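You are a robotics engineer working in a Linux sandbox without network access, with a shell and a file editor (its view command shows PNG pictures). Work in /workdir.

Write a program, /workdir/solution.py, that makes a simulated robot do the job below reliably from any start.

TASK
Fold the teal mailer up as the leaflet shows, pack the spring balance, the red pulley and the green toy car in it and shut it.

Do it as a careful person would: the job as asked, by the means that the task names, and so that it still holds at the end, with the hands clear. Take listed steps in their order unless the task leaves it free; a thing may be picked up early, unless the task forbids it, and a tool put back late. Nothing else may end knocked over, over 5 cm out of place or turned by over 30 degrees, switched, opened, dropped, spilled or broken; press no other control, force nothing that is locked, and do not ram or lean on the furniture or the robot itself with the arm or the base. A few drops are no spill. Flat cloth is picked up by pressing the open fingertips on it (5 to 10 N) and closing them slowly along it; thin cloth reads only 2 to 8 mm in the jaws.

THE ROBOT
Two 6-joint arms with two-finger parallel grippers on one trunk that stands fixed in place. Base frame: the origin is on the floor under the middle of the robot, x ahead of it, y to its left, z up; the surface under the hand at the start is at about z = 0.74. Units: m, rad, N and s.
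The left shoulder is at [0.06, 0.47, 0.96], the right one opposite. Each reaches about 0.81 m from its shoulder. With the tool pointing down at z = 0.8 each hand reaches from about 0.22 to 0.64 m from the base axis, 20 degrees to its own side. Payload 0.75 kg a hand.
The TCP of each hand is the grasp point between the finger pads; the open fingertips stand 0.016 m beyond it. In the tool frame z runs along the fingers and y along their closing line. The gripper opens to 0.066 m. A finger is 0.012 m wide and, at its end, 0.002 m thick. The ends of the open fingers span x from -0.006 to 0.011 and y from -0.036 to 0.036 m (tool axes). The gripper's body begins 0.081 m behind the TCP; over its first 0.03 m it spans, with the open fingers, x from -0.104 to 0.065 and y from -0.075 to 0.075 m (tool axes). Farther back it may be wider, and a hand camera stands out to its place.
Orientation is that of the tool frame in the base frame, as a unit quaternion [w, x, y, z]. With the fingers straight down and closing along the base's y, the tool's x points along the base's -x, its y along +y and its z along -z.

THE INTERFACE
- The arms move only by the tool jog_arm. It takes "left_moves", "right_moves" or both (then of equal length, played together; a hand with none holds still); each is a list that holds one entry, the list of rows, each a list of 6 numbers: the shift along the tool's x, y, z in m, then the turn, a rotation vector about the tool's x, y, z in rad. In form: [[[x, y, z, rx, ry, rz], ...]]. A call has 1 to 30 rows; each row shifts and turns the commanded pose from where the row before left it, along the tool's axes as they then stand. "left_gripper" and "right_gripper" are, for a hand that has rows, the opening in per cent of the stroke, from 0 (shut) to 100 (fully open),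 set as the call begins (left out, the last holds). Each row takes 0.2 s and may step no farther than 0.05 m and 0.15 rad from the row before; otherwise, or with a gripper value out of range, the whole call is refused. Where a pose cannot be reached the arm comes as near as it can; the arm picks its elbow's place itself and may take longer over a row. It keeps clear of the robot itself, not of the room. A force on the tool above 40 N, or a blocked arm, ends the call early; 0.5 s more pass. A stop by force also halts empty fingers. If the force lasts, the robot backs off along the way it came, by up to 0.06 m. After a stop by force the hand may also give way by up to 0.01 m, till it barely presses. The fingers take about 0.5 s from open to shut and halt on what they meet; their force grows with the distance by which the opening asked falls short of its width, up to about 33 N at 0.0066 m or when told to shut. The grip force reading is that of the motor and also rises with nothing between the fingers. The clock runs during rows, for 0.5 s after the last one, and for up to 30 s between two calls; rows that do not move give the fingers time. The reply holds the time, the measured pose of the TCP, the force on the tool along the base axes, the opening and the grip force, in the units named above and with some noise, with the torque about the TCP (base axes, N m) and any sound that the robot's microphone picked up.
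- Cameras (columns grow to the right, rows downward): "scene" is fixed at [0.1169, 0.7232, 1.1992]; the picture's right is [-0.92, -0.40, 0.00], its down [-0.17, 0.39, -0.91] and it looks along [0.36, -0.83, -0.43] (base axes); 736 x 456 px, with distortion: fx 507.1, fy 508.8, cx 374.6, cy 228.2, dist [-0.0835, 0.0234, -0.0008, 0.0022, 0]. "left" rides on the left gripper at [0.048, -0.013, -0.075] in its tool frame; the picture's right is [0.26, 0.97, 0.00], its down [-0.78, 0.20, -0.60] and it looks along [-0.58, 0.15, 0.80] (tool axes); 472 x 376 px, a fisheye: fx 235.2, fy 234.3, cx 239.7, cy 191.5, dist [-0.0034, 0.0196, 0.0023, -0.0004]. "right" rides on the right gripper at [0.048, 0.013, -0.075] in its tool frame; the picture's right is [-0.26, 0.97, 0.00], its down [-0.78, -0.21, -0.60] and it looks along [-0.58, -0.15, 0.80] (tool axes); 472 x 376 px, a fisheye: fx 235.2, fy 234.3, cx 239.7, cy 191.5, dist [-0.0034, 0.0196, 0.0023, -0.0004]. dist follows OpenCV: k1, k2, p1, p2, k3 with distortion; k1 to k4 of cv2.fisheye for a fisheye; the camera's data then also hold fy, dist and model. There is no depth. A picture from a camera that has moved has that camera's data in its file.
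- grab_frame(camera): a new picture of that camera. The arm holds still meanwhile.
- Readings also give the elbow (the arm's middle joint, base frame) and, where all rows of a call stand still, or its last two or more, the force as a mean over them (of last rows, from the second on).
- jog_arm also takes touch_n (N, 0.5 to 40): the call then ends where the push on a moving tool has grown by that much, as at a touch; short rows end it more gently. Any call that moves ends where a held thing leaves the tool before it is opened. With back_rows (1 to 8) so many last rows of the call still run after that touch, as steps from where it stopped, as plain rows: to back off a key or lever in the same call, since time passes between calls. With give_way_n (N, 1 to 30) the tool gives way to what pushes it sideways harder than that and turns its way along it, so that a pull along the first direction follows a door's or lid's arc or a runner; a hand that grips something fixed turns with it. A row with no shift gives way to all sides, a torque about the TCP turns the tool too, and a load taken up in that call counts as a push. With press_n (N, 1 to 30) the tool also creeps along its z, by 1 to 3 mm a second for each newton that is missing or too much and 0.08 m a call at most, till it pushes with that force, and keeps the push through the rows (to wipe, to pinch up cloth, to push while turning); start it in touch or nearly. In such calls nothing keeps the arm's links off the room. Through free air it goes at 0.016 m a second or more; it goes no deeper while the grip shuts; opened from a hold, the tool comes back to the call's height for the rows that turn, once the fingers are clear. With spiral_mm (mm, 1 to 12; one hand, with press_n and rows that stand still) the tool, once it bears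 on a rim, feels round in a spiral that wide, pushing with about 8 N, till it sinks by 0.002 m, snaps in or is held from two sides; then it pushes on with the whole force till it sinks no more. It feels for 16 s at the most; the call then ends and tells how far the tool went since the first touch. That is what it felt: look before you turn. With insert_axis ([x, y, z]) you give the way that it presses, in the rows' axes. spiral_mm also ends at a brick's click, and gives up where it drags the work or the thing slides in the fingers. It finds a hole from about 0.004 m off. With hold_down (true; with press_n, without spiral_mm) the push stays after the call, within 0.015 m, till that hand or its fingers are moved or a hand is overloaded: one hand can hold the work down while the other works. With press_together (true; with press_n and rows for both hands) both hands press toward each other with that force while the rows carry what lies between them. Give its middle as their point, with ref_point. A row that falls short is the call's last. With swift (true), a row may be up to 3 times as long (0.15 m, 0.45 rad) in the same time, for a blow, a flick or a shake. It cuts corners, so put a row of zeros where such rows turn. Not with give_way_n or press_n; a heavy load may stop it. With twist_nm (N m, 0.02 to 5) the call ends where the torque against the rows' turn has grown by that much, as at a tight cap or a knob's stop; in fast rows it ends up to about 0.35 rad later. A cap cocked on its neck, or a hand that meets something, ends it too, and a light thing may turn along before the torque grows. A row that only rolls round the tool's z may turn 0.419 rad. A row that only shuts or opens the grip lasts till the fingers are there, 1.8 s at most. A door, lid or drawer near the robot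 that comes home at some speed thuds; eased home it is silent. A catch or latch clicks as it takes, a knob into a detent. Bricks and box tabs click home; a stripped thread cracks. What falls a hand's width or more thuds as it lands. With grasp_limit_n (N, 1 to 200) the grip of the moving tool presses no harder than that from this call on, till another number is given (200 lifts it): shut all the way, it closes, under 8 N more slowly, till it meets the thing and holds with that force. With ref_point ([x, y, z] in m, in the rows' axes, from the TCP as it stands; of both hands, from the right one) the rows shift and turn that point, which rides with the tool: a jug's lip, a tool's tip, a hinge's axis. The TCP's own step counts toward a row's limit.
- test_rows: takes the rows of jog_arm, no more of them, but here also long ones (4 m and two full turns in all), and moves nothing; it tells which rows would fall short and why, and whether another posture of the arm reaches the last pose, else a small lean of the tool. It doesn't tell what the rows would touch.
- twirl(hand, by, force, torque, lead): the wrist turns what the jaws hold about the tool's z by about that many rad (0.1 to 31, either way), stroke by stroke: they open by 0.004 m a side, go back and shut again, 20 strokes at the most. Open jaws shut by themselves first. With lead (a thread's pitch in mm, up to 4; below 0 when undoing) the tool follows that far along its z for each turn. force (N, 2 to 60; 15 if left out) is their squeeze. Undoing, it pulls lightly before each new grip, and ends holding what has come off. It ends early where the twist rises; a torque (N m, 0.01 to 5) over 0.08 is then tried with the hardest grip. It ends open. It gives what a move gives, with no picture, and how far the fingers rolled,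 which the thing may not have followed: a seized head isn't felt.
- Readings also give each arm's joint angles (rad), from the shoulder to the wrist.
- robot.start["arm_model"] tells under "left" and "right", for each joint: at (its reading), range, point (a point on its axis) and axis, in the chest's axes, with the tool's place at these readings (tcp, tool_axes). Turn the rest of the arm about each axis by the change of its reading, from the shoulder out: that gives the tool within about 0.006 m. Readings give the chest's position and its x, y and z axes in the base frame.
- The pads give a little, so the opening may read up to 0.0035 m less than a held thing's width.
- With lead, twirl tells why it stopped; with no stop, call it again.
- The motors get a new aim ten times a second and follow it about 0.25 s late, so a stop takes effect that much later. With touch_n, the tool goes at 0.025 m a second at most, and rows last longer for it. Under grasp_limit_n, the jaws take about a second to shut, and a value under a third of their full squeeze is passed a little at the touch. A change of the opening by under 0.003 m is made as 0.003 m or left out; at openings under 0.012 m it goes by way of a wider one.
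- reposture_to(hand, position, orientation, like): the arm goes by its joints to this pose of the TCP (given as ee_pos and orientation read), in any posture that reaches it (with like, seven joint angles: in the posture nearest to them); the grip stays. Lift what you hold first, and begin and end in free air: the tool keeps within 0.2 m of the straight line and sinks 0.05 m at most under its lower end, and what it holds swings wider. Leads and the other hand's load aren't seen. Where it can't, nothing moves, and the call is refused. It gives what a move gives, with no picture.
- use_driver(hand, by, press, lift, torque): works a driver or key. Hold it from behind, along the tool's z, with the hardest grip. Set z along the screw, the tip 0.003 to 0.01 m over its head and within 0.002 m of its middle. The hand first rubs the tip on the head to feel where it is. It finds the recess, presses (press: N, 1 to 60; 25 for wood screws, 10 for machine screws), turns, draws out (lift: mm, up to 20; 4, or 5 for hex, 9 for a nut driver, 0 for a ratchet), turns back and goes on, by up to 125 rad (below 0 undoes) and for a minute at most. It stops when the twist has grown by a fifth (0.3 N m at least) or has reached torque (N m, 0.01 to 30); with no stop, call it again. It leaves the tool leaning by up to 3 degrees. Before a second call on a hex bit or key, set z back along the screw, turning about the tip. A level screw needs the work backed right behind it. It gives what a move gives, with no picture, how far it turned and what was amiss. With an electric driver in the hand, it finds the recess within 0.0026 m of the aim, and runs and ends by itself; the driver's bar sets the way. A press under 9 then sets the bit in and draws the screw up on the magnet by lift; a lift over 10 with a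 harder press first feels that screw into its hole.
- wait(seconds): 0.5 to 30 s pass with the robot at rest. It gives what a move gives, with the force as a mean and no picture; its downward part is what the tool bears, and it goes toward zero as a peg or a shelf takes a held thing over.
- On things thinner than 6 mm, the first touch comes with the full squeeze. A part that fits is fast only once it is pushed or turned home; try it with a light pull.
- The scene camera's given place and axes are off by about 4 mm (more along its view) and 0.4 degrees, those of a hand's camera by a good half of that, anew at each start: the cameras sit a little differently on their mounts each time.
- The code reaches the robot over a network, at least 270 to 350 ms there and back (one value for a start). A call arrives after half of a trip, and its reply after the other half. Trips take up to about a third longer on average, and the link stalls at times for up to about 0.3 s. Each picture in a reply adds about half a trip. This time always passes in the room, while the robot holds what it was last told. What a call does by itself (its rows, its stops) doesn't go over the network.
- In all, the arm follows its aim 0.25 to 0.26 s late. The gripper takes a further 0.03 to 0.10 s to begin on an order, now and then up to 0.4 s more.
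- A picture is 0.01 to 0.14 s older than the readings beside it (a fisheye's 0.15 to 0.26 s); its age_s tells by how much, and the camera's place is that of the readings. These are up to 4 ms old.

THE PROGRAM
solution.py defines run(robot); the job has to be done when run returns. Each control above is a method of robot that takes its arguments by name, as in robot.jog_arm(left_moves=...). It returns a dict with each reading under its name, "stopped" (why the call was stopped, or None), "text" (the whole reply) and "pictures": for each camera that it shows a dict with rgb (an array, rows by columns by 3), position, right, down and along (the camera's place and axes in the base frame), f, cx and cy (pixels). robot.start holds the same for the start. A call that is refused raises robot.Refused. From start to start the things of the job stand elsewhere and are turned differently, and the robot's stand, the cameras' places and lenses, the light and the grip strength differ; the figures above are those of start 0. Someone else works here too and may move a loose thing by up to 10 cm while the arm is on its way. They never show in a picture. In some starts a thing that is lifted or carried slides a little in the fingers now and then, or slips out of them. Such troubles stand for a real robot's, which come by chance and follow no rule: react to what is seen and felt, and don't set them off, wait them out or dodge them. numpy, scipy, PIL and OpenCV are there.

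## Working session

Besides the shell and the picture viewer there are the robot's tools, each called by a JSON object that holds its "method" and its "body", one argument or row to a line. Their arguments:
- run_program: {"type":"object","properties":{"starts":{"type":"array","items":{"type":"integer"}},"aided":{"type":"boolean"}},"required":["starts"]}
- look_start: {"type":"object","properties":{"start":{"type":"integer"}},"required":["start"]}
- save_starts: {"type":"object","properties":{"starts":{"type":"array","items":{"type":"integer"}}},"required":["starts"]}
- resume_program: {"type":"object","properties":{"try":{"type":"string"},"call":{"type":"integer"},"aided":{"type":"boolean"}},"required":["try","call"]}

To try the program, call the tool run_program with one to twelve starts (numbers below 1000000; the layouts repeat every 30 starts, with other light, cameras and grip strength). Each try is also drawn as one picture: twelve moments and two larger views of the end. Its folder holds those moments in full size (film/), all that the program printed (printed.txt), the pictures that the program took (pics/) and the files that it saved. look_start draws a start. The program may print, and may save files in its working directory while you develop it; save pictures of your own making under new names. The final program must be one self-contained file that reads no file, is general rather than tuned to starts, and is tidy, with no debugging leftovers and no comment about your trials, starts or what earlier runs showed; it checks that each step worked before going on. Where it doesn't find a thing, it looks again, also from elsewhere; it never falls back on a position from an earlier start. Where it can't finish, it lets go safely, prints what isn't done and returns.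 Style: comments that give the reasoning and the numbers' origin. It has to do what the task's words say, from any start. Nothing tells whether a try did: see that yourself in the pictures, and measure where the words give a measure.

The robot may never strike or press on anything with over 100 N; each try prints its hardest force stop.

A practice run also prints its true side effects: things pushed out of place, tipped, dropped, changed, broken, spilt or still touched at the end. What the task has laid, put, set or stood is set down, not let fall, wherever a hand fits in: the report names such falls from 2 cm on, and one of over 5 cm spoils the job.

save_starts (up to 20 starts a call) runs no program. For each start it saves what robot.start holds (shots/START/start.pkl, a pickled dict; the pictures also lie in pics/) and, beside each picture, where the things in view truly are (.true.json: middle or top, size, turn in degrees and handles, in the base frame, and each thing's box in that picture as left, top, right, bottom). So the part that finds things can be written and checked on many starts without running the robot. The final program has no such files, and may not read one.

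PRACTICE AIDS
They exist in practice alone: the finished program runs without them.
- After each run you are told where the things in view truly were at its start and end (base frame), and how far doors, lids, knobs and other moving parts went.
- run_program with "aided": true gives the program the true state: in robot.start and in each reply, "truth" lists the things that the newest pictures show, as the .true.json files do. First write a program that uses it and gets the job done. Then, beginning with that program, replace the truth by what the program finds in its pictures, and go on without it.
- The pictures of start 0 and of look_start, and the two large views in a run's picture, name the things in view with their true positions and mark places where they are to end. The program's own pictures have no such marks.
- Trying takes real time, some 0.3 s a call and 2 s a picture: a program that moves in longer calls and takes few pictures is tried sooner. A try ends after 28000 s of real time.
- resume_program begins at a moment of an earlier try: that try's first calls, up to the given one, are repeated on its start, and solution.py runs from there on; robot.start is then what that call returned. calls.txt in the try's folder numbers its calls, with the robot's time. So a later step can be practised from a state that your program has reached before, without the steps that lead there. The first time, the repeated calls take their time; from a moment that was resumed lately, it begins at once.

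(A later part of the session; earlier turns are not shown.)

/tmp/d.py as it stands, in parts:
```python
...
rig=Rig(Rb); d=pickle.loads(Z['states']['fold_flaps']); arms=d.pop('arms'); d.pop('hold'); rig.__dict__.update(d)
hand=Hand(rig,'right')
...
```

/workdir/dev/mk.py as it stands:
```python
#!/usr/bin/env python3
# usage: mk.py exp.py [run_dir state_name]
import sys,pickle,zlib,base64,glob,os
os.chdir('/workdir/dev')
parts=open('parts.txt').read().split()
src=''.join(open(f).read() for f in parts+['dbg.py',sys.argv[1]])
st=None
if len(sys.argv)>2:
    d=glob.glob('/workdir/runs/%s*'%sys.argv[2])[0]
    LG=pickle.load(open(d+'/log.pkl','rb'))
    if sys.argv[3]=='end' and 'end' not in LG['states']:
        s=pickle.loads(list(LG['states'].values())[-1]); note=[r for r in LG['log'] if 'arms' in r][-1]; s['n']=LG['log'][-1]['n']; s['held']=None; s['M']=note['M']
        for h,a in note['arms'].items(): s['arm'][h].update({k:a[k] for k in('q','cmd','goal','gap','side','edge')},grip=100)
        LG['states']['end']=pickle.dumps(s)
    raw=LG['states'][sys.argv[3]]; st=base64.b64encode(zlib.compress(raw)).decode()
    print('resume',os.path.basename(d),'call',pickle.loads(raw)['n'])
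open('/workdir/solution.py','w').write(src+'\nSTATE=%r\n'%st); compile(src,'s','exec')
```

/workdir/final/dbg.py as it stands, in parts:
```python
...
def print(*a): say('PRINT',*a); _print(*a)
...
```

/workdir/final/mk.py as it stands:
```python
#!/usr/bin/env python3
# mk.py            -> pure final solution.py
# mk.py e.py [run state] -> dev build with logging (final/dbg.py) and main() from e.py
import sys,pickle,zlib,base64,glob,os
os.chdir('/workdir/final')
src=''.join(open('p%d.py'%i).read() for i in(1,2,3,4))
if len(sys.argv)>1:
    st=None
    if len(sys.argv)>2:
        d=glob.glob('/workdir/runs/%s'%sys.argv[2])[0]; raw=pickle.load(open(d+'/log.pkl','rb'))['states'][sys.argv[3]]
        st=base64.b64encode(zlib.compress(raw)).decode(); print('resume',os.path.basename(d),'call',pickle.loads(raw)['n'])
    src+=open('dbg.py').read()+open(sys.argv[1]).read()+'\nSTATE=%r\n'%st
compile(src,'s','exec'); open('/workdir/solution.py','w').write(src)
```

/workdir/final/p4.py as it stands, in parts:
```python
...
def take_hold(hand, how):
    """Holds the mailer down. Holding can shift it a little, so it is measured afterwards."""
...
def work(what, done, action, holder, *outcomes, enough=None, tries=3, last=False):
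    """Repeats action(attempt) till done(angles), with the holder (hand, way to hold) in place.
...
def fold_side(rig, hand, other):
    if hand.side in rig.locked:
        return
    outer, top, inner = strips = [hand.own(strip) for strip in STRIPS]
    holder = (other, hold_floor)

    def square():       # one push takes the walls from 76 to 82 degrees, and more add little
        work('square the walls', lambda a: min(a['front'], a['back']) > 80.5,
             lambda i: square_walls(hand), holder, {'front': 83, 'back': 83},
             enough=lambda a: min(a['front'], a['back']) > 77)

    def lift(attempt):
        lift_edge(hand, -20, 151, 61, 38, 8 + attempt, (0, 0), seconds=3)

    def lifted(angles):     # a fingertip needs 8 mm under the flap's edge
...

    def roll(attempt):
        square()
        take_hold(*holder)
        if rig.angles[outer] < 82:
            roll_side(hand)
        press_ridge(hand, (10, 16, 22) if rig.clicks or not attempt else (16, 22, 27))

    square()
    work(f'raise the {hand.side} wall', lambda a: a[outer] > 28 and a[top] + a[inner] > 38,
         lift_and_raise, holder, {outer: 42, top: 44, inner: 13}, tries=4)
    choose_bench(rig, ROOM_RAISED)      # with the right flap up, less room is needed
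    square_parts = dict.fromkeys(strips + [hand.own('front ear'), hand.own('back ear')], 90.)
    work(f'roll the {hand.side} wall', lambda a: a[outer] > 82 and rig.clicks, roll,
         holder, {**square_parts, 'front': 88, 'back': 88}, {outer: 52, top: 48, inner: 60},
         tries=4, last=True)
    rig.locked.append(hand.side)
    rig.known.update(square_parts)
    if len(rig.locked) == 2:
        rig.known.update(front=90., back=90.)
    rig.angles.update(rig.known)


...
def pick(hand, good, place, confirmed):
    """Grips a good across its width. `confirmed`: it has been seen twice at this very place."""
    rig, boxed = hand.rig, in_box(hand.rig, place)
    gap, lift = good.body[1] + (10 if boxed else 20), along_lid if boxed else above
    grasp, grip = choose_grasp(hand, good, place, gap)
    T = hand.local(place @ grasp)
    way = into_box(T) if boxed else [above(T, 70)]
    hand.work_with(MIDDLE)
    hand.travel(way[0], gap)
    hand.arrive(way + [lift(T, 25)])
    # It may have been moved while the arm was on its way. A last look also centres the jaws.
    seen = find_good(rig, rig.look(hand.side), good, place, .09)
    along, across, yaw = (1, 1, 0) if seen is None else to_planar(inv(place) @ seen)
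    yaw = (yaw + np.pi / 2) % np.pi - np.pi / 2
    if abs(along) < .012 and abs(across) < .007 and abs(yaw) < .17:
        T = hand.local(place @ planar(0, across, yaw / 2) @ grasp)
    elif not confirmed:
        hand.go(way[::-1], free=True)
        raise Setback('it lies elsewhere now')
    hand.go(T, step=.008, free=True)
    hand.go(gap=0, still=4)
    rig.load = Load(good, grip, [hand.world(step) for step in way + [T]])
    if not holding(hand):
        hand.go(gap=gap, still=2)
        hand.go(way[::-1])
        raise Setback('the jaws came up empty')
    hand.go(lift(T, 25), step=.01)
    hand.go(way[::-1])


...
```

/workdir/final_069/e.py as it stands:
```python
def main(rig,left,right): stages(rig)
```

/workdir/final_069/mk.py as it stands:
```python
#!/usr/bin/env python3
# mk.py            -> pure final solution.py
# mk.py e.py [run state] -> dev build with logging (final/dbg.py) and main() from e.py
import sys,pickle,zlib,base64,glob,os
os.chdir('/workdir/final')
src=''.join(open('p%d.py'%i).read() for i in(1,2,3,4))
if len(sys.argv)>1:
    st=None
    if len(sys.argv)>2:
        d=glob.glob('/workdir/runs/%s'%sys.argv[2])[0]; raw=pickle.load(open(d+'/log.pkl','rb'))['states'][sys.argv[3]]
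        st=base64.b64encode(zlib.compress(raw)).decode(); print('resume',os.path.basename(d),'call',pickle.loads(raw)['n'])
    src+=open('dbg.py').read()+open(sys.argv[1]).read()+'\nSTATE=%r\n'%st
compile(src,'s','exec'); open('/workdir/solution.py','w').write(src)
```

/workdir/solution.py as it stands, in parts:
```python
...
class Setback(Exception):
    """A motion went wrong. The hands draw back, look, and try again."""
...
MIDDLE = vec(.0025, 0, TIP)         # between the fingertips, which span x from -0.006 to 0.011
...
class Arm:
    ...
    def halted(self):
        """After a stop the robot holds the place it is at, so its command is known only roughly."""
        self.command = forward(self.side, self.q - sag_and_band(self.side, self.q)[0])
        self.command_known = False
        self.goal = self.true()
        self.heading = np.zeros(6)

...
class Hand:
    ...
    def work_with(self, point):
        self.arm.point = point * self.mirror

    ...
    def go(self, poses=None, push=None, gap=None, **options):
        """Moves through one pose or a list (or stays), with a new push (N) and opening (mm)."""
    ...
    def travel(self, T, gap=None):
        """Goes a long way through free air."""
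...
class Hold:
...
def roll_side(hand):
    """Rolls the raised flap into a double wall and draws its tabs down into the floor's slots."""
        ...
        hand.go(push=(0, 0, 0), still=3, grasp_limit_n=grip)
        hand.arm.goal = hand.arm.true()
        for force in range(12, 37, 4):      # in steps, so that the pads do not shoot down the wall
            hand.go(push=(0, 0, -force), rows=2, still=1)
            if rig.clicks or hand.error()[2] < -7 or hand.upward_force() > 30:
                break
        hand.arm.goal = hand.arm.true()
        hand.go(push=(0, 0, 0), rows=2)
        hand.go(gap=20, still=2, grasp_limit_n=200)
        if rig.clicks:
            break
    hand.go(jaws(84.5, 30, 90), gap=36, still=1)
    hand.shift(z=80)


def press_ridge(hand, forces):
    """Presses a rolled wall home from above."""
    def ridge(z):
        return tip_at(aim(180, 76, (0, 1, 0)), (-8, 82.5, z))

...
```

```bash
cd /workdir && python3 - <<'E'
p='final/p4.py'
s=open(p).read()
old="""    def roll(attempt):
        square()
        take_hold(*holder)
        if rig.angles[outer] < 82:
            roll_side(hand)
        press_ridge(hand, (10, 16, 22) if rig.clicks or not attempt else (16, 22, 27))
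"""
new="""    def roll(attempt):
        nonlocal pressed
        pressed = False
        square()
        take_hold(*holder)
        if rig.angles[outer] < 82:
            roll_side(hand)
        press_ridge(hand, (10, 16, 22) if rig.clicks or not attempt else (16, 22, 27))
        pressed = True

    def rolled(angles):     # a tab can click with the wall's top still askew, till it is pressed
        return angles[outer] > 82 and rig.clicks and pressed
"""
assert old in s
s=s.replace(old,new)
old="""    holder = (other, hold_floor)

    def square():"""
new="""    holder, pressed = (other, hold_floor), False

    def square():"""
assert old in s
s=s.replace(old,new)
old="""    work(f'roll the {hand.side} wall', lambda a: a[outer] > 82 and rig.clicks, roll,
         holder, {**square_parts, 'front': 88, 'back': 88}, {outer: 52, top: 48, inner: 60},
         tries=4, last=True)
"""
new="""    work(f'roll the {hand.side} wall', rolled, roll, holder,
         {**square_parts, 'front': 88, 'back': 88}, {outer: 52, top: 48, inner: 60},
         tries=4, last=True)
"""
assert old in s
s=s.replace(old,new)
open(p,'w').write(s)
E
python3 final/mk.py && python3 -m pyflakes solution.py 2>&1 | head; diff solution_073.py solution.py; cp solution.py solution_new.py
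# one-off test variant: a setback right after each wall's click
python3 - <<'E'
s=open('/workdir/solution_new.py').read()
old="""        hand.go(gap=20, still=2, grasp_limit_n=200)
        if rig.clicks:
            break
"""
new="""        hand.go(gap=20, still=2, grasp_limit_n=200)
        if rig.clicks:
            for a in rig.arms.values():
                a.halted()
            raise Setback('TEST injected after the click')
"""
assert old in s
s=s.replace(old,new)
s=s.replace('''    hand.work_with(MIDDLE)
    hand.travel(ridge(100), 0)
''','''    hand.work_with(MIDDLE)
    print('TEST press_ridge', hand.side, forces)
    hand.travel(ridge(100), 0)
''')
open('/workdir/solution.py','w').write(s)
E
grep -c TEST solution.py
```

```text
python3.13: No module named pyflakes
2234c2234
<     holder = (other, hold_floor)
---
>     holder, pressed = (other, hold_floor), False
2256a2257,2258
>         nonlocal pressed
>         pressed = False
2261a2264,2267
>         pressed = True
> 
>     def rolled(angles):     # a tab can click with the wall's top still askew, till it is pressed
>         return angles[outer] > 82 and rig.clicks and pressed
2268,2269c2274,2275
<     work(f'roll the {hand.side} wall', lambda a: a[outer] > 82 and rig.clicks, roll,
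<          holder, {**square_parts, 'front': 88, 'back': 88}, {outer: 52, top: 48, inner: 60},
---
>     work(f'roll the {hand.side} wall', rolled, roll, holder,
>          {**square_parts, 'front': 88, 'back': 88}, {outer: 52, top: 48, inner: 60},
2
```

{"method": "run_program", "body": {
  "starts": [78,65]
}}

```text
start 78: the program ran to its end; ended at 1873 s after 887 calls; force stops 0; side effects: none; picture: runs/075_start78/film.png
truly, at the start (base frame, m): teal mailer middle [0.361, 0.218, 0.741], turned -105.0 degrees; spring balance middle [0.391, -0.142, 0.77], turned -35.0 degrees; teal mailer inside top [0.365, 0.217, 0.743], turned -105.0 degrees; red pulley middle [0.429, -0.083, 0.77], turned -35.0 degrees; green toy car middle [0.349, -0.198, 0.774], turned -35.0 degrees; green car rear left wheel middle [0.336, -0.177, 0.768], turned to 0.0 degrees (shut 0.0, open 360.0); green car front left wheel middle [0.374, -0.203, 0.768], turned to 0.0 degrees (shut 0.0, open 360.0); goods board middle [0.388, -0.14, 0.754], turned -35.0 degrees; teal mailer right outer wall middle [0.33, 0.105, 0.741], turned to -0.0 degrees (shut 90.0, open 0.0); teal mailer right front ear middle [0.253, 0.135, 0.741], turned to -0.0 degrees (shut 90.0, open 0.0); teal mailer right wall top middle [0.322, 0.073, 0.741], turned to 0.0 degrees (shut 90.0, open 0.0); teal mailer front wall middle [0.281, 0.24, 0.741], turned to 0.0 degrees (shut 90.0, open 0.0); teal mailer right inner wall middle [0.313, 0.042, 0.741], turned to 0.0 degrees (shut 90.0, open 0.0); teal mailer right back ear middle [0.412, 0.092, 0.741], turned to 0.0 degrees (shut 90.0, open 0.0); teal mailer back wall middle [0.442, 0.197, 0.741], turned to -0.0 degrees (shut 90.0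, open 0.0); teal mailer right lid wing middle [0.496, 0.08, 0.741], turned to 0.0 degrees (shut 90.0, open 0.0)
truly, at the end (base frame, m): teal mailer left wall top middle [0.338, 0.18, 0.801], turned to 89.0 degrees (shut 90.0, open 0.0); teal mailer right wall top middle [0.337, 0.009, 0.801], turned to 85.4 degrees (shut 90.0, open 0.0); teal mailer left lid wing middle [0.339, 0.17, 0.777], turned to 92.8 degrees (shut 90.0, open 0.0); teal mailer left outer wall middle [0.338, 0.183, 0.771], turned to 89.5 degrees (shut 90.0, open 0.0); teal mailer left inner wall middle [0.338, 0.176, 0.772], turned to 90.3 degrees (shut 90.0, open 0.0); teal mailer right lid wing middle [0.338, 0.017, 0.777], turned to 89.0 degrees (shut 90.0, open 0.0); teal mailer right outer wall middle [0.337, 0.006, 0.771], turned to 89.5 degrees (shut 90.0, open 0.0); teal mailer right inner wall middle [0.337, 0.013, 0.772], turned to 93.9 degrees (shut 90.0, open 0.0); teal mailer lid middle [0.338, 0.094, 0.798], turned to 91.4 degrees (shut 90.0, open 0.0); teal mailer back wall middle [0.391, 0.094, 0.771], turned to 91.1 degrees (shut 90.0, open 0.0); goods board middle [0.388, -0.14, 0.754], turned -35.0 degrees; teal mailer front wall middle [0.283, 0.095, 0.771], turned to 89.4 degrees (shut 90.0, open 0.0); mailer leaflet middle [0.732, 0.081, 0.873], turned -99.0 degrees
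truly, parts that move: green car rear left wheel turns from 0 (shut) to 360 (open) degrees: 0 at the start, 0 to 37.5 on the way, 6.7 at the end; green car front left wheel turns from 0 (shut) to 360 (open) degrees: 0 at the start, 0 to 40.7 on the way, 9.8 at the end; teal mailer right outer wall turns from 90 (shut) to 0 (open) degrees: -0 at the start, -7.8 to 92.3 on the way, 89.5 at the end; teal mailer right front ear turns from 90 (shut) to 0 (open) degrees: -0 at the start, -6.8 to 144.1 on the way, 89.5 at the end; teal mailer right wall top turns from 90 (shut) to 0 (open) degrees: 0 at the start, -0.4 to 89.7 on the way, 85.4 at the end; teal mailer front wall turns from 90 (shut) to 0 (open) degrees: 0 at the start, 0 to 139.8 on the way, 89.4 at the end; teal mailer right inner wall turns from 90 (shut) to 0 (open) degrees: 0 at the start, 0 to 110.6 on the way, 93.9 at the end; teal mailer right back ear turns from 90 (shut) to 0 (open) degrees: 0 at the start, -8.3 to 146.7 on the way, 89.5 at the end
Setback (roll the right wall): TEST injected after the click
Once more: roll the right wall
TEST press_ridge right (10, 16, 22)
Setback (roll the left wall): TEST injected after the click
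Once more: roll the left wall
TEST press_ridge left (10, 16, 22)
The goods are packed and the lid is seen shut.

start 65: the program ran to its end; ended at 1895 s after 876 calls; force stops 0; side effects: none; picture: runs/075_start65/film.png
truly, at the start (base frame, m): teal mailer middle [0.409, 0.173, 0.741], turned -78.0 degrees; spring balance middle [0.548, -0.241, 0.77], turned 135.0 degrees; teal mailer inside top [0.413, 0.174, 0.743], turned -78.0 degrees; red pulley middle [0.501, -0.292, 0.77], turned 135.0 degrees; green toy car middle [0.6, -0.193, 0.774], turned 135.0 degrees; teal mailer right front ear middle [0.352, 0.05, 0.741], turned to -0.0 degrees (shut 90.0, open 0.0); teal mailer front wall middle [0.328, 0.156, 0.741], turned to 0.0 degrees (shut 90.0, open 0.0); teal mailer right outer wall middle [0.434, 0.057, 0.741], turned to -0.0 degrees (shut 90.0, open 0.0); teal mailer right wall top middle [0.441, 0.025, 0.741], turned to 0.0 degrees (shut 90.0, open 0.0); teal mailer left front ear middle [0.307, 0.262, 0.741], turned to -0.0 degrees (shut 90.0, open 0.0); teal mailer right inner wall middle [0.448, -0.006, 0.741], turned to 0.0 degrees (shut 90.0, open 0.0); teal mailer right back ear middle [0.512, 0.084, 0.741], turned to 0.0 degrees (shut 90.0, open 0.0); teal mailer left outer wall middle [0.385, 0.288, 0.741], turned to -0.0 degrees (shut 90.0, open 0.0); teal mailer back wall middle [0.491, 0.19, 0.741], turned to -0.0 degrees (shut 90.0, open 0.0); teal mailer left wall top middle [0.378, 0.32, 0.741], turned to 0.0 degrees (shut 90.0, open 0.0); teal mailer left back ear middle [0.467, 0.296, 0.741], turned to 0.0 degrees (shut 90.0, open 0.0)
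truly, at the end (base frame, m): teal mailer left wall top middle [0.344, 0.161, 0.801], turned to 88.8 degrees (shut 90.0, open 0.0); teal mailer right wall top middle [0.343, -0.01, 0.801], turned to 87.2 degrees (shut 90.0, open 0.0); teal mailer left lid wing middle [0.345, 0.152, 0.777], turned to 92.8 degrees (shut 90.0, open 0.0); teal mailer left outer wall middle [0.345, 0.164, 0.771], turned to 89.5 degrees (shut 90.0, open 0.0); teal mailer left inner wall middle [0.344, 0.157, 0.772], turned to 90.5 degrees (shut 90.0, open 0.0); teal mailer right lid wing middle [0.344, -0.001, 0.777], turned to 91.5 degrees (shut 90.0, open 0.0); teal mailer right outer wall middle [0.343, -0.013, 0.771], turned to 89.5 degrees (shut 90.0, open 0.0); teal mailer right inner wall middle [0.343, -0.006, 0.772], turned to 92.1 degrees (shut 90.0, open 0.0); teal mailer lid middle [0.344, 0.076, 0.798], turned to 91.5 degrees (shut 90.0, open 0.0); teal mailer back wall middle [0.397, 0.075, 0.771], turned to 91.1 degrees (shut 90.0, open 0.0); teal mailer front wall middle [0.29, 0.076, 0.771], turned to 89.4 degrees (shut 90.0, open 0.0); goods board middle [0.551, -0.242, 0.754], turned 135.0 degrees
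truly, parts that move: teal mailer right front ear turns from 90 (shut) to 0 (open) degrees: -0 at the start, -8.2 to 140.4 on the way, 89.5 at the end; teal mailer front wall turns from 90 (shut) to 0 (open) degrees: 0 at the start, 0 to 140.4 on the way, 89.4 at the end; teal mailer right outer wall turns from 90 (shut) to 0 (open) degrees: -0 at the start, -7.5 to 92.4 on the way, 89.5 at the end; teal mailer right wall top turns from 90 (shut) to 0 (open) degrees: 0 at the start, -0.4 to 90.3 on the way, 87.2 at the end; teal mailer left front ear turns from 90 (shut) to 0 (open) degrees: -0 at the start, -30.1 to 148.7 on the way, 89.5 at the end; teal mailer right inner wall turns from 90 (shut) to 0 (open) degrees: 0 at the start, 0 to 111 on the way, 92.1 at the end; teal mailer right back ear turns from 90 (shut) to 0 (open) degrees: 0 at the start, -8.9 to 148.9 on the way, 89.7 at the end; teal mailer left outer wall turns from 90 (shut) to 0 (open) degrees: -0 at the start, -0 to 90.5 on the way, 89.5 at the end
Setback (roll the right wall): TEST injected after the click
Once more: roll the right wall
TEST press_ridge right (10, 16, 22)
Setback (roll the left wall): TEST injected after the click
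Once more: roll the left wall
TEST press_ridge left (10, 16, 22)
The goods are packed and the lid is seen shut.
```

```bash
cd /workdir && python3 final/mk.py && cmp solution.py solution_new.py && echo same && grep -c TEST solution.py; python3 -m py_compile solution.py && awk 'length>100' solution.py | wc -l
```

```text
same
0
0
```

{"method": "run_program", "body": {
  "starts": [91,93,94,97,98,99,101,102,103,105]
}}

```text
start 91: the program ran to its end; ended at 1709 s after 783 calls; force stops 0; side effects: none; picture: runs/076_start91/film.png
truly, at the start (base frame, m): teal mailer middle [0.346, 0.104, 0.741], turned -104.0 degrees; spring balance middle [0.532, -0.317, 0.77], turned -89.0 degrees; teal mailer inside top [0.35, 0.103, 0.743], turned -104.0 degrees; red pulley middle [0.602, -0.313, 0.77], turned -89.0 degrees; green toy car middle [0.462, -0.316, 0.774], turned -89.0 degrees; green car front right wheel middle [0.452, -0.34, 0.768], turned to 0.0 degrees (shut 0.0, open 360.0); goods board middle [0.532, -0.314, 0.754], turned -89.0 degrees; teal mailer front wall middle [0.265, 0.124, 0.741], turned to -0.0 degrees (shut 90.0, open 0.0); teal mailer right outer wall middle [0.317, -0.011, 0.741], turned to -0.0 degrees (shut 90.0, open 0.0); teal mailer back wall middle [0.427, 0.083, 0.741], turned to -0.0 degrees (shut 90.0, open 0.0); teal mailer right front ear middle [0.239, 0.019, 0.741], turned to -0.0 degrees (shut 90.0, open 0.0); teal mailer right back ear middle [0.398, -0.022, 0.741], turned to 0.0 degrees (shut 90.0, open 0.0); teal mailer right wall top middle [0.308, -0.042, 0.741], turned to 0.0 degrees (shut 90.0, open 0.0); teal mailer left outer wall middle [0.375, 0.218, 0.741], turned to -0.0 degrees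 (shut 90.0, open 0.0); teal mailer right inner wall middle [0.301, -0.074, 0.741], turned to 0.0 degrees (shut 90.0, open 0.0); teal mailer left front ear middle [0.293, 0.229, 0.741], turned to -0.0 degrees (shut 90.0, open 0.0)
truly, at the end (base frame, m): teal mailer left wall top middle [0.345, 0.165, 0.801], turned to 87.8 degrees (shut 90.0, open 0.0); teal mailer right wall top middle [0.34, -0.005, 0.801], turned to 88.7 degrees (shut 90.0, open 0.0); teal mailer left lid wing middle [0.345, 0.157, 0.777], turned to 89.6 degrees (shut 90.0, open 0.0); teal mailer left outer wall middle [0.345, 0.169, 0.771], turned to 89.5 degrees (shut 90.0, open 0.0); teal mailer right lid wing middle [0.341, 0.004, 0.777], turned to 91.7 degrees (shut 90.0, open 0.0); teal mailer left inner wall middle [0.344, 0.162, 0.772], turned to 91.5 degrees (shut 90.0, open 0.0); teal mailer right outer wall middle [0.34, -0.008, 0.771], turned to 89.5 degrees (shut 90.0, open 0.0); teal mailer right inner wall middle [0.34, -0.001, 0.772], turned to 90.6 degrees (shut 90.0, open 0.0); teal mailer lid middle [0.343, 0.08, 0.798], turned to 91.3 degrees (shut 90.0, open 0.0); teal mailer back wall middle [0.396, 0.079, 0.771], turned to 91.2 degrees (shut 90.0, open 0.0); teal mailer front wall middle [0.288, 0.082, 0.771], turned to 89.2 degrees (shut 90.0, open 0.0); goods board middle [0.532, -0.314, 0.754], turned -89.0 degrees
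truly, parts that move: green car front right wheel turns from 0 (shut) to 360 (open) degrees: 0 at the start, -4.7 to 94 on the way, 94 at the end; teal mailer front wall turns from 90 (shut) to 0 (open) degrees: -0 at the start, -0 to 139.7 on the way, 89.2 at the end; teal mailer right outer wall turns from 90 (shut) to 0 (open) degrees: -0 at the start, -6.7 to 92.2 on the way, 89.5 at the end; teal mailer back wall turns from 90 (shut) to 0 (open) degrees: -0 at the start, -0.2 to 91.3 on the way, 91.2 at the end; teal mailer right front ear turns from 90 (shut) to 0 (open) degrees: -0 at the start, -6.7 to 141 on the way, 89.5 at the end; teal mailer right back ear turns from 90 (shut) to 0 (open) degrees: 0 at the start, -9.2 to 148.2 on the way, 89.5 at the end; teal mailer right wall top turns from 90 (shut) to 0 (open) degrees: 0 at the start, -0.6 to 90.1 on the way, 88.7 at the end; teal mailer left outer wall turns from 90 (shut) to 0 (open) degrees: -0 at the start, -0.1 to 90.5 on the way, 89.5 at the end
The goods are packed and the lid is seen shut.

start 93: the program ran to its end; ended at 1798 s after 816 calls; force stops 0; side effects: none; picture: runs/076_start93/film.png
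truly, at the start (base frame, m): teal mailer middle [0.3, 0.051, 0.741], turned -92.0 degrees; spring balance middle [0.388, -0.348, 0.77], turned -134.0 degrees; teal mailer inside top [0.304, 0.05, 0.743], turned -92.0 degrees; red pulley middle [0.44, -0.396, 0.77], turned -134.0 degrees; green toy car middle [0.34, -0.298, 0.774], turned -134.0 degrees; teal mailer right outer wall middle [0.296, -0.067, 0.741], turned to -0.0 degrees (shut 90.0, open 0.0); teal mailer right front ear middle [0.214, -0.055, 0.741], turned to -0.0 degrees (shut 90.0, open 0.0); teal mailer right wall top middle [0.295, -0.1, 0.741], turned to 0.0 degrees (shut 90.0, open 0.0); teal mailer front wall middle [0.217, 0.053, 0.741], turned to -0.0 degrees (shut 90.0, open 0.0); teal mailer right back ear middle [0.379, -0.061, 0.741], turned to 0.0 degrees (shut 90.0, open 0.0); teal mailer back wall middle [0.384, 0.048, 0.741], turned to -0.0 degrees (shut 90.0, open 0.0); teal mailer right inner wall middle [0.294, -0.132, 0.741], turned to 0.0 degrees (shut 90.0, open 0.0); teal mailer left outer wall middle [0.304, 0.169, 0.741], turned to -0.0 degrees (shut 90.0, open 0.0); teal mailer right lid wing middle [0.463, -0.053, 0.741], turned to 0.0 degrees (shut 90.0, open 0.0); teal mailer lid middle [0.465, 0.045, 0.741], turned to -0.0 degrees (shut 90.0, open 0.0); teal mailer left front ear middle [0.222, 0.162, 0.741], turned to -0.0 degrees (shut 90.0, open 0.0)
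truly, at the end (base frame, m): teal mailer left wall top middle [0.353, 0.145, 0.801], turned to 89.1 degrees (shut 90.0, open 0.0); teal mailer right wall top middle [0.344, -0.026, 0.801], turned to 88.1 degrees (shut 90.0, open 0.0); teal mailer left lid wing middle [0.353, 0.137, 0.777], turned to 89.0 degrees (shut 90.0, open 0.0); teal mailer left outer wall middle [0.353, 0.148, 0.771], turned to 89.5 degrees (shut 90.0, open 0.0); teal mailer left inner wall middle [0.352, 0.141, 0.772], turned to 90.2 degrees (shut 90.0, open 0.0); teal mailer right lid wing middle [0.345, -0.017, 0.777], turned to 91.2 degrees (shut 90.0, open 0.0); teal mailer right outer wall middle [0.344, -0.029, 0.771], turned to 89.5 degrees (shut 90.0, open 0.0); teal mailer right inner wall middle [0.344, -0.022, 0.772], turned to 91.2 degrees (shut 90.0, open 0.0); teal mailer lid middle [0.349, 0.059, 0.798], turned to 91.5 degrees (shut 90.0, open 0.0); teal mailer back wall middle [0.402, 0.057, 0.771], turned to 91.1 degrees (shut 90.0, open 0.0); teal mailer tuck flap middle [0.297, 0.062, 0.77], turned to 88.1 degrees (shut 90.0, open 0.0); teal mailer front wall middle [0.294, 0.062, 0.771], turned to 89.4 degrees (shut 90.0, open 0.0); goods board middle [0.39, -0.346, 0.754], turned -134.0 degrees; mailer leaflet middle [0.762, 0.104, 0.873], turned -76.0 degrees
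truly, parts that move: teal mailer right outer wall turns from 90 (shut) to 0 (open) degrees: -0 at the start, -8.3 to 92.6 on the way, 89.5 at the end; teal mailer right front ear turns from 90 (shut) to 0 (open) degrees: -0 at the start, -10.5 to 146.7 on the way, 89.5 at the end; teal mailer right wall top turns from 90 (shut) to 0 (open) degrees: 0 at the start, -0.4 to 90.5 on the way, 88.1 at the end; teal mailer front wall turns from 90 (shut) to 0 (open) degrees: -0 at the start, -0 to 141.5 on the way, 89.4 at the end; teal mailer right back ear turns from 90 (shut) to 0 (open) degrees: 0 at the start, -9.6 to 144.6 on the way, 89.5 at the end; teal mailer back wall turns from 90 (shut) to 0 (open) degrees: -0 at the start, -0.4 to 91.3 on the way, 91.1 at the end; teal mailer right inner wall turns from 90 (shut) to 0 (open) degrees: 0 at the start, 0 to 110.9 on the way, 91.2 at the end; teal mailer left outer wall turns from 90 (shut) to 0 (open) degrees: -0 at the start, -0 to 90.5 on the way, 89.5 at the end
Once more: lift the left front ear
Once more: lift the right flap
The goods are packed and the lid is seen shut.

start 94: the program ran to its end; ended at 1656 s after 771 calls; force stops 0; side effects: none; picture: runs/076_start94/film.png
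truly, at the start (base frame, m): teal mailer middle [0.355, 0.019, 0.741], turned -88.0 degrees; spring balance middle [0.48, -0.301, 0.77], turned -132.0 degrees; teal mailer inside top [0.359, 0.019, 0.743], turned -88.0 degrees; red pulley middle [0.533, -0.346, 0.77], turned -132.0 degrees; green toy car middle [0.429, -0.253, 0.774], turned -132.0 degrees; green car front right wheel middle [0.406, -0.263, 0.768], turned to 0.0 degrees (shut 0.0, open 360.0); goods board middle [0.481, -0.299, 0.754], turned -132.0 degrees; green car rear right wheel middle [0.436, -0.229, 0.768], turned to 0.0 degrees (shut 0.0, open 360.0); teal mailer front wall middle [0.272, 0.016, 0.741], turned to 0.0 degrees (shut 90.0, open 0.0); teal mailer right front ear middle [0.277, -0.092, 0.741], turned to -0.0 degrees (shut 90.0, open 0.0); teal mailer right inner wall middle [0.362, -0.164, 0.741], turned to 0.0 degrees (shut 90.0, open 0.0); teal mailer left front ear middle [0.269, 0.125, 0.741], turned to -0.0 degrees (shut 90.0, open 0.0); teal mailer right outer wall middle [0.36, -0.099, 0.741], turned to -0.0 degrees (shut 90.0, open 0.0); teal mailer left outer wall middle [0.351, 0.137, 0.741], turned to -0.0 degrees (shut 90.0, open 0.0); teal mailer back wall middle [0.439, 0.023, 0.741], turned to -0.0 degrees (shut 90.0, open 0.0); teal mailer right wall top middle [0.361, -0.131, 0.741], turned to 0.0 degrees (shut 90.0, open 0.0)
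truly, at the end (base frame, m): teal mailer middle [0.348, 0.069, 0.741], turned -94.0 degrees; teal mailer right wall top middle [0.343, -0.016, 0.801], turned to 88.9 degrees (shut 90.0, open 0.0); teal mailer left wall top middle [0.354, 0.154, 0.801], turned to 89.1 degrees (shut 90.0, open 0.0); teal mailer right lid wing middle [0.344, -0.007, 0.777], turned to 92.2 degrees (shut 90.0, open 0.0); teal mailer left lid wing middle [0.354, 0.146, 0.777], turned to 89.0 degrees (shut 90.0, open 0.0); teal mailer right outer wall middle [0.342, -0.02, 0.771], turned to 89.5 degrees (shut 90.0, open 0.0); teal mailer right inner wall middle [0.343, -0.012, 0.772], turned to 90.4 degrees (shut 90.0, open 0.0); teal mailer left outer wall middle [0.354, 0.157, 0.771], turned to 89.5 degrees (shut 90.0, open 0.0); teal mailer left inner wall middle [0.354, 0.15, 0.772], turned to 90.3 degrees (shut 90.0, open 0.0); teal mailer left front ear middle [0.323, 0.156, 0.77], turned to 89.5 degrees (shut 90.0, open 0.0); teal mailer lid middle [0.349, 0.069, 0.798], turned to 91.5 degrees (shut 90.0, open 0.0); teal mailer back wall middle [0.402, 0.065, 0.771], turned to 91.0 degrees (shut 90.0, open 0.0); teal mailer tuck flap middle [0.297, 0.072, 0.77], turned to 88.1 degrees (shut 90.0, open 0.0); teal mailer front wall middle [0.294, 0.072, 0.771], turned to 89.4 degrees (shut 90.0, open 0.0); goods board middle [0.481, -0.299, 0.754], turned -132.0 degrees
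truly, parts that move: green car front right wheel turns from 0 (shut) to 360 (open) degrees: 0 at the start, 0 to 23.5 on the way, 23.5 at the end; green car rear right wheel turns from 0 (shut) to 360 (open) degrees: 0 at the start, 0 to 19.7 on the way, 19.7 at the end; teal mailer front wall turns from 90 (shut) to 0 (open) degrees: 0 at the start, 0 to 141.3 on the way, 89.4 at the end; teal mailer right front ear turns from 90 (shut) to 0 (open) degrees: -0 at the start, -10.2 to 141.8 on the way, 89.5 at the end; teal mailer right inner wall turns from 90 (shut) to 0 (open) degrees: 0 at the start, 0 to 110.9 on the way, 90.4 at the end; teal mailer left front ear turns from 90 (shut) to 0 (open) degrees: -0 at the start, -30 to 142.2 on the way, 89.5 at the end; teal mailer right outer wall turns from 90 (shut) to 0 (open) degrees: -0 at the start, -6.9 to 91.9 on the way, 89.5 at the end; teal mailer left outer wall turns from 90 (shut) to 0 (open) degrees: -0 at the start, -0.1 to 90.5 on the way, 89.5 at the end
The goods are packed and the lid is seen shut.

start 97: the program ran to its end; ended at 1930 s after 895 calls; force stops 0; side effects: none; picture: runs/076_start97/film.png
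truly, at the start (base frame, m): teal mailer middle [0.337, 0.187, 0.741], turned -73.0 degrees; spring balance middle [0.419, -0.317, 0.77], turned 125.0 degrees; teal mailer inside top [0.341, 0.188, 0.743], turned -73.0 degrees; red pulley middle [0.363, -0.359, 0.77], turned 125.0 degrees; green toy car middle [0.478, -0.279, 0.774], turned 125.0 degrees; teal mailer right outer wall middle [0.372, 0.074, 0.741], turned to -0.0 degrees (shut 90.0, open 0.0); teal mailer right front ear middle [0.291, 0.059, 0.741], turned to -0.0 degrees (shut 90.0, open 0.0); teal mailer right wall top middle [0.382, 0.043, 0.741], turned to 0.0 degrees (shut 90.0, open 0.0); teal mailer front wall middle [0.258, 0.162, 0.741], turned to 0.0 degrees (shut 90.0, open 0.0); teal mailer right inner wall middle [0.391, 0.012, 0.741], turned to 0.0 degrees (shut 90.0, open 0.0); teal mailer right back ear middle [0.448, 0.107, 0.741], turned to 0.0 degrees (shut 90.0, open 0.0); teal mailer back wall middle [0.417, 0.212, 0.741], turned to -0.0 degrees (shut 90.0, open 0.0); goods board middle [0.421, -0.319, 0.754], turned 125.0 degrees; teal mailer right lid wing middle [0.525, 0.142, 0.741], turned to 0.0 degrees (shut 90.0, open 0.0); teal mailer left front ear middle [0.227, 0.267, 0.741], turned to -0.0 degrees (shut 90.0, open 0.0); teal mailer left outer wall middle [0.303, 0.3, 0.741], turned to -0.0 degrees (shut 90.0, open 0.0)
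truly, at the end (base frame, m): teal mailer right wall top middle [0.355, -0.014, 0.801], turned to 87.7 degrees (shut 90.0, open 0.0); teal mailer left wall top middle [0.353, 0.156, 0.801], turned to 89.8 degrees (shut 90.0, open 0.0); teal mailer right lid wing middle [0.356, -0.006, 0.777], turned to 90.9 degrees (shut 90.0, open 0.0); teal mailer right outer wall middle [0.355, -0.018, 0.771], turned to 89.5 degrees (shut 90.0, open 0.0); teal mailer left lid wing middle [0.354, 0.148, 0.777], turned to 89.0 degrees (shut 90.0, open 0.0); teal mailer right inner wall middle [0.355, -0.011, 0.772], turned to 91.6 degrees (shut 90.0, open 0.0); teal mailer left outer wall middle [0.353, 0.159, 0.771], turned to 89.5 degrees (shut 90.0, open 0.0); teal mailer left inner wall middle [0.353, 0.152, 0.772], turned to 89.5 degrees (shut 90.0, open 0.0); teal mailer lid middle [0.354, 0.071, 0.798], turned to 91.3 degrees (shut 90.0, open 0.0); teal mailer back wall middle [0.407, 0.071, 0.771], turned to 91.2 degrees (shut 90.0, open 0.0); teal mailer front wall middle [0.3, 0.07, 0.771], turned to 89.2 degrees (shut 90.0, open 0.0); goods board middle [0.42, -0.319, 0.754], turned 125.0 degrees; mailer leaflet middle [0.734, 0.065, 0.873], turned -107.0 degrees
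truly, parts that move: teal mailer right outer wall turns from 90 (shut) to 0 (open) degrees: -0 at the start, -4.5 to 92.3 on the way, 89.5 at the end; teal mailer right front ear turns from 90 (shut) to 0 (open) degrees: -0 at the start, -12.7 to 146.8 on the way, 89.5 at the end; teal mailer right wall top turns from 90 (shut) to 0 (open) degrees: 0 at the start, -0.5 to 90.1 on the way, 87.7 at the end; teal mailer front wall turns from 90 (shut) to 0 (open) degrees: 0 at the start, 0 to 142.7 on the way, 89.2 at the end; teal mailer right inner wall turns from 90 (shut) to 0 (open) degrees: 0 at the start, 0 to 111.2 on the way, 91.6 at the end; teal mailer right back ear turns from 90 (shut) to 0 (open) degrees: 0 at the start, -9.8 to 142.5 on the way, 89.5 at the end; teal mailer back wall turns from 90 (shut) to 0 (open) degrees: -0 at the start, -0.2 to 140.9 on the way, 91.2 at the end; teal mailer right lid wing turns from 90 (shut) to 0 (open) degrees: 0 at the start, 0 to 153.2 on the way, 90.9 at the end
Once more: lift the left back ear
Once more: lift the left front ear
Once more: lift the left front ear
Once more: lift the right flap
Once more: lift the left flap
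The goods are packed and the lid is seen shut.

start 98: the program ran to its end; ended at 1988 s after 910 calls; force stops 0; side effects: none; picture: runs/076_start98/film.png
truly, at the start (base frame, m): teal mailer middle [0.35, 0.091, 0.741], turned -67.0 degrees; spring balance middle [0.455, -0.234, 0.77], turned -58.0 degrees; teal mailer inside top [0.354, 0.093, 0.743], turned -67.0 degrees; red pulley middle [0.513, -0.195, 0.77], turned -58.0 degrees; green toy car middle [0.395, -0.269, 0.774], turned -58.0 degrees; teal mailer front wall middle [0.273, 0.059, 0.741], turned to 0.0 degrees (shut 90.0, open 0.0); teal mailer back wall middle [0.427, 0.124, 0.741], turned to -0.0 degrees (shut 90.0, open 0.0); teal mailer left outer wall middle [0.304, 0.2, 0.741], turned to -0.0 degrees (shut 90.0, open 0.0); teal mailer right outer wall middle [0.396, -0.017, 0.741], turned to -0.0 degrees (shut 90.0, open 0.0); teal mailer left front ear middle [0.232, 0.159, 0.741], turned to -0.0 degrees (shut 90.0, open 0.0); teal mailer right front ear middle [0.317, -0.041, 0.741], turned to -0.0 degrees (shut 90.0, open 0.0); teal mailer left back ear middle [0.383, 0.223, 0.741], turned to 0.0 degrees (shut 90.0, open 0.0); teal mailer right back ear middle [0.468, 0.023, 0.741], turned to 0.0 degrees (shut 90.0, open 0.0); green car front left wheel middle [0.416, -0.284, 0.768], turned to 0.0 degrees (shut 0.0, open 360.0); green car rear left wheel middle [0.391, -0.245, 0.768], turned to 0.0 degrees (shut 0.0, open 360.0); teal mailer left wall top middle [0.291, 0.23, 0.741], turned to 0.0 degrees (shut 90.0, open 0.0)
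truly, at the end (base frame, m): teal mailer left wall top middle [0.357, 0.148, 0.801], turned to 89.6 degrees (shut 90.0, open 0.0); teal mailer right wall top middle [0.35, -0.023, 0.801], turned to 88.0 degrees (shut 90.0, open 0.0); teal mailer left lid wing middle [0.358, 0.139, 0.777], turned to 90.1 degrees (shut 90.0, open 0.0); teal mailer left outer wall middle [0.357, 0.151, 0.771], turned to 89.5 degrees (shut 90.0, open 0.0); teal mailer left inner wall middle [0.357, 0.144, 0.772], turned to 89.7 degrees (shut 90.0, open 0.0); teal mailer right lid wing middle [0.351, -0.014, 0.777], turned to 91.0 degrees (shut 90.0, open 0.0); teal mailer right outer wall middle [0.35, -0.026, 0.771], turned to 89.5 degrees (shut 90.0, open 0.0); teal mailer right inner wall middle [0.35, -0.019, 0.772], turned to 91.3 degrees (shut 90.0, open 0.0); teal mailer lid middle [0.354, 0.062, 0.798], turned to 91.5 degrees (shut 90.0, open 0.0); teal mailer back wall middle [0.407, 0.06, 0.771], turned to 91.0 degrees (shut 90.0, open 0.0); teal mailer front wall middle [0.299, 0.065, 0.771], turned to 89.4 degrees (shut 90.0, open 0.0); goods board middle [0.454, -0.232, 0.754], turned -58.0 degrees; mailer leaflet middle [0.772, 0.179, 0.873], turned -94.0 degrees
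truly, parts that move: teal mailer front wall turns from 90 (shut) to 0 (open) degrees: 0 at the start, 0 to 142.3 on the way, 89.4 at the end; teal mailer back wall turns from 90 (shut) to 0 (open) degrees: -0 at the start, -0.3 to 91.3 on the way, 91 at the end; teal mailer left outer wall turns from 90 (shut) to 0 (open) degrees: -0 at the start, -0.2 to 90.5 on the way, 89.5 at the end; teal mailer right outer wall turns from 90 (shut) to 0 (open) degrees: -0 at the start, -7.8 to 92.1 on the way, 89.5 at the end; teal mailer left front ear turns from 90 (shut) to 0 (open) degrees: -0 at the start, -29.6 to 145.2 on the way, 89.5 at the end; teal mailer right front ear turns from 90 (shut) to 0 (open) degrees: -0 at the start, -12.2 to 141.8 on the way, 89.5 at the end; teal mailer left back ear turns from 90 (shut) to 0 (open) degrees: 0 at the start, -30.4 to 144.6 on the way, 89.5 at the end; teal mailer right back ear turns from 90 (shut) to 0 (open) degrees: 0 at the start, -7.8 to 147.4 on the way, 89.5 at the end
Once more: lift the right flap
Once more: shut the lid
The goods are packed and the lid is seen shut.

start 99: the program ran to its end; ended at 1746 s after 795 calls; force stops 0; side effects: none; picture: runs/076_start99/film.png
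truly, at the start (base frame, m): teal mailer middle [0.358, 0.17, 0.741], turned -107.0 degrees; spring balance middle [0.381, -0.272, 0.77], turned -32.0 degrees; teal mailer inside top [0.362, 0.168, 0.743], turned -107.0 degrees; red pulley middle [0.416, -0.211, 0.77], turned -32.0 degrees; green toy car middle [0.342, -0.33, 0.774], turned -32.0 degrees; teal mailer right outer wall middle [0.325, 0.057, 0.741], turned to -0.0 degrees (shut 90.0, open 0.0); teal mailer right front ear middle [0.249, 0.089, 0.741], turned to -0.0 degrees (shut 90.0, open 0.0); teal mailer right wall top middle [0.315, 0.025, 0.741], turned to 0.0 degrees (shut 90.0, open 0.0); teal mailer front wall middle [0.279, 0.193, 0.741], turned to 0.0 degrees (shut 90.0, open 0.0); teal mailer right back ear middle [0.406, 0.042, 0.741], turned to 0.0 degrees (shut 90.0, open 0.0); teal mailer back wall middle [0.439, 0.146, 0.741], turned to -0.0 degrees (shut 90.0, open 0.0); teal mailer right inner wall middle [0.306, -0.006, 0.741], turned to 0.0 degrees (shut 90.0, open 0.0); green car rear left wheel middle [0.328, -0.309, 0.768], turned to 0.0 degrees (shut 0.0, open 360.0); goods board middle [0.379, -0.27, 0.754], turned -32.0 degrees; green car front left wheel middle [0.367, -0.333, 0.768], turned to 0.0 degrees (shut 0.0, open 360.0); teal mailer right lid wing middle [0.489, 0.028, 0.741], turned to 0.0 degrees (shut 90.0, open 0.0)
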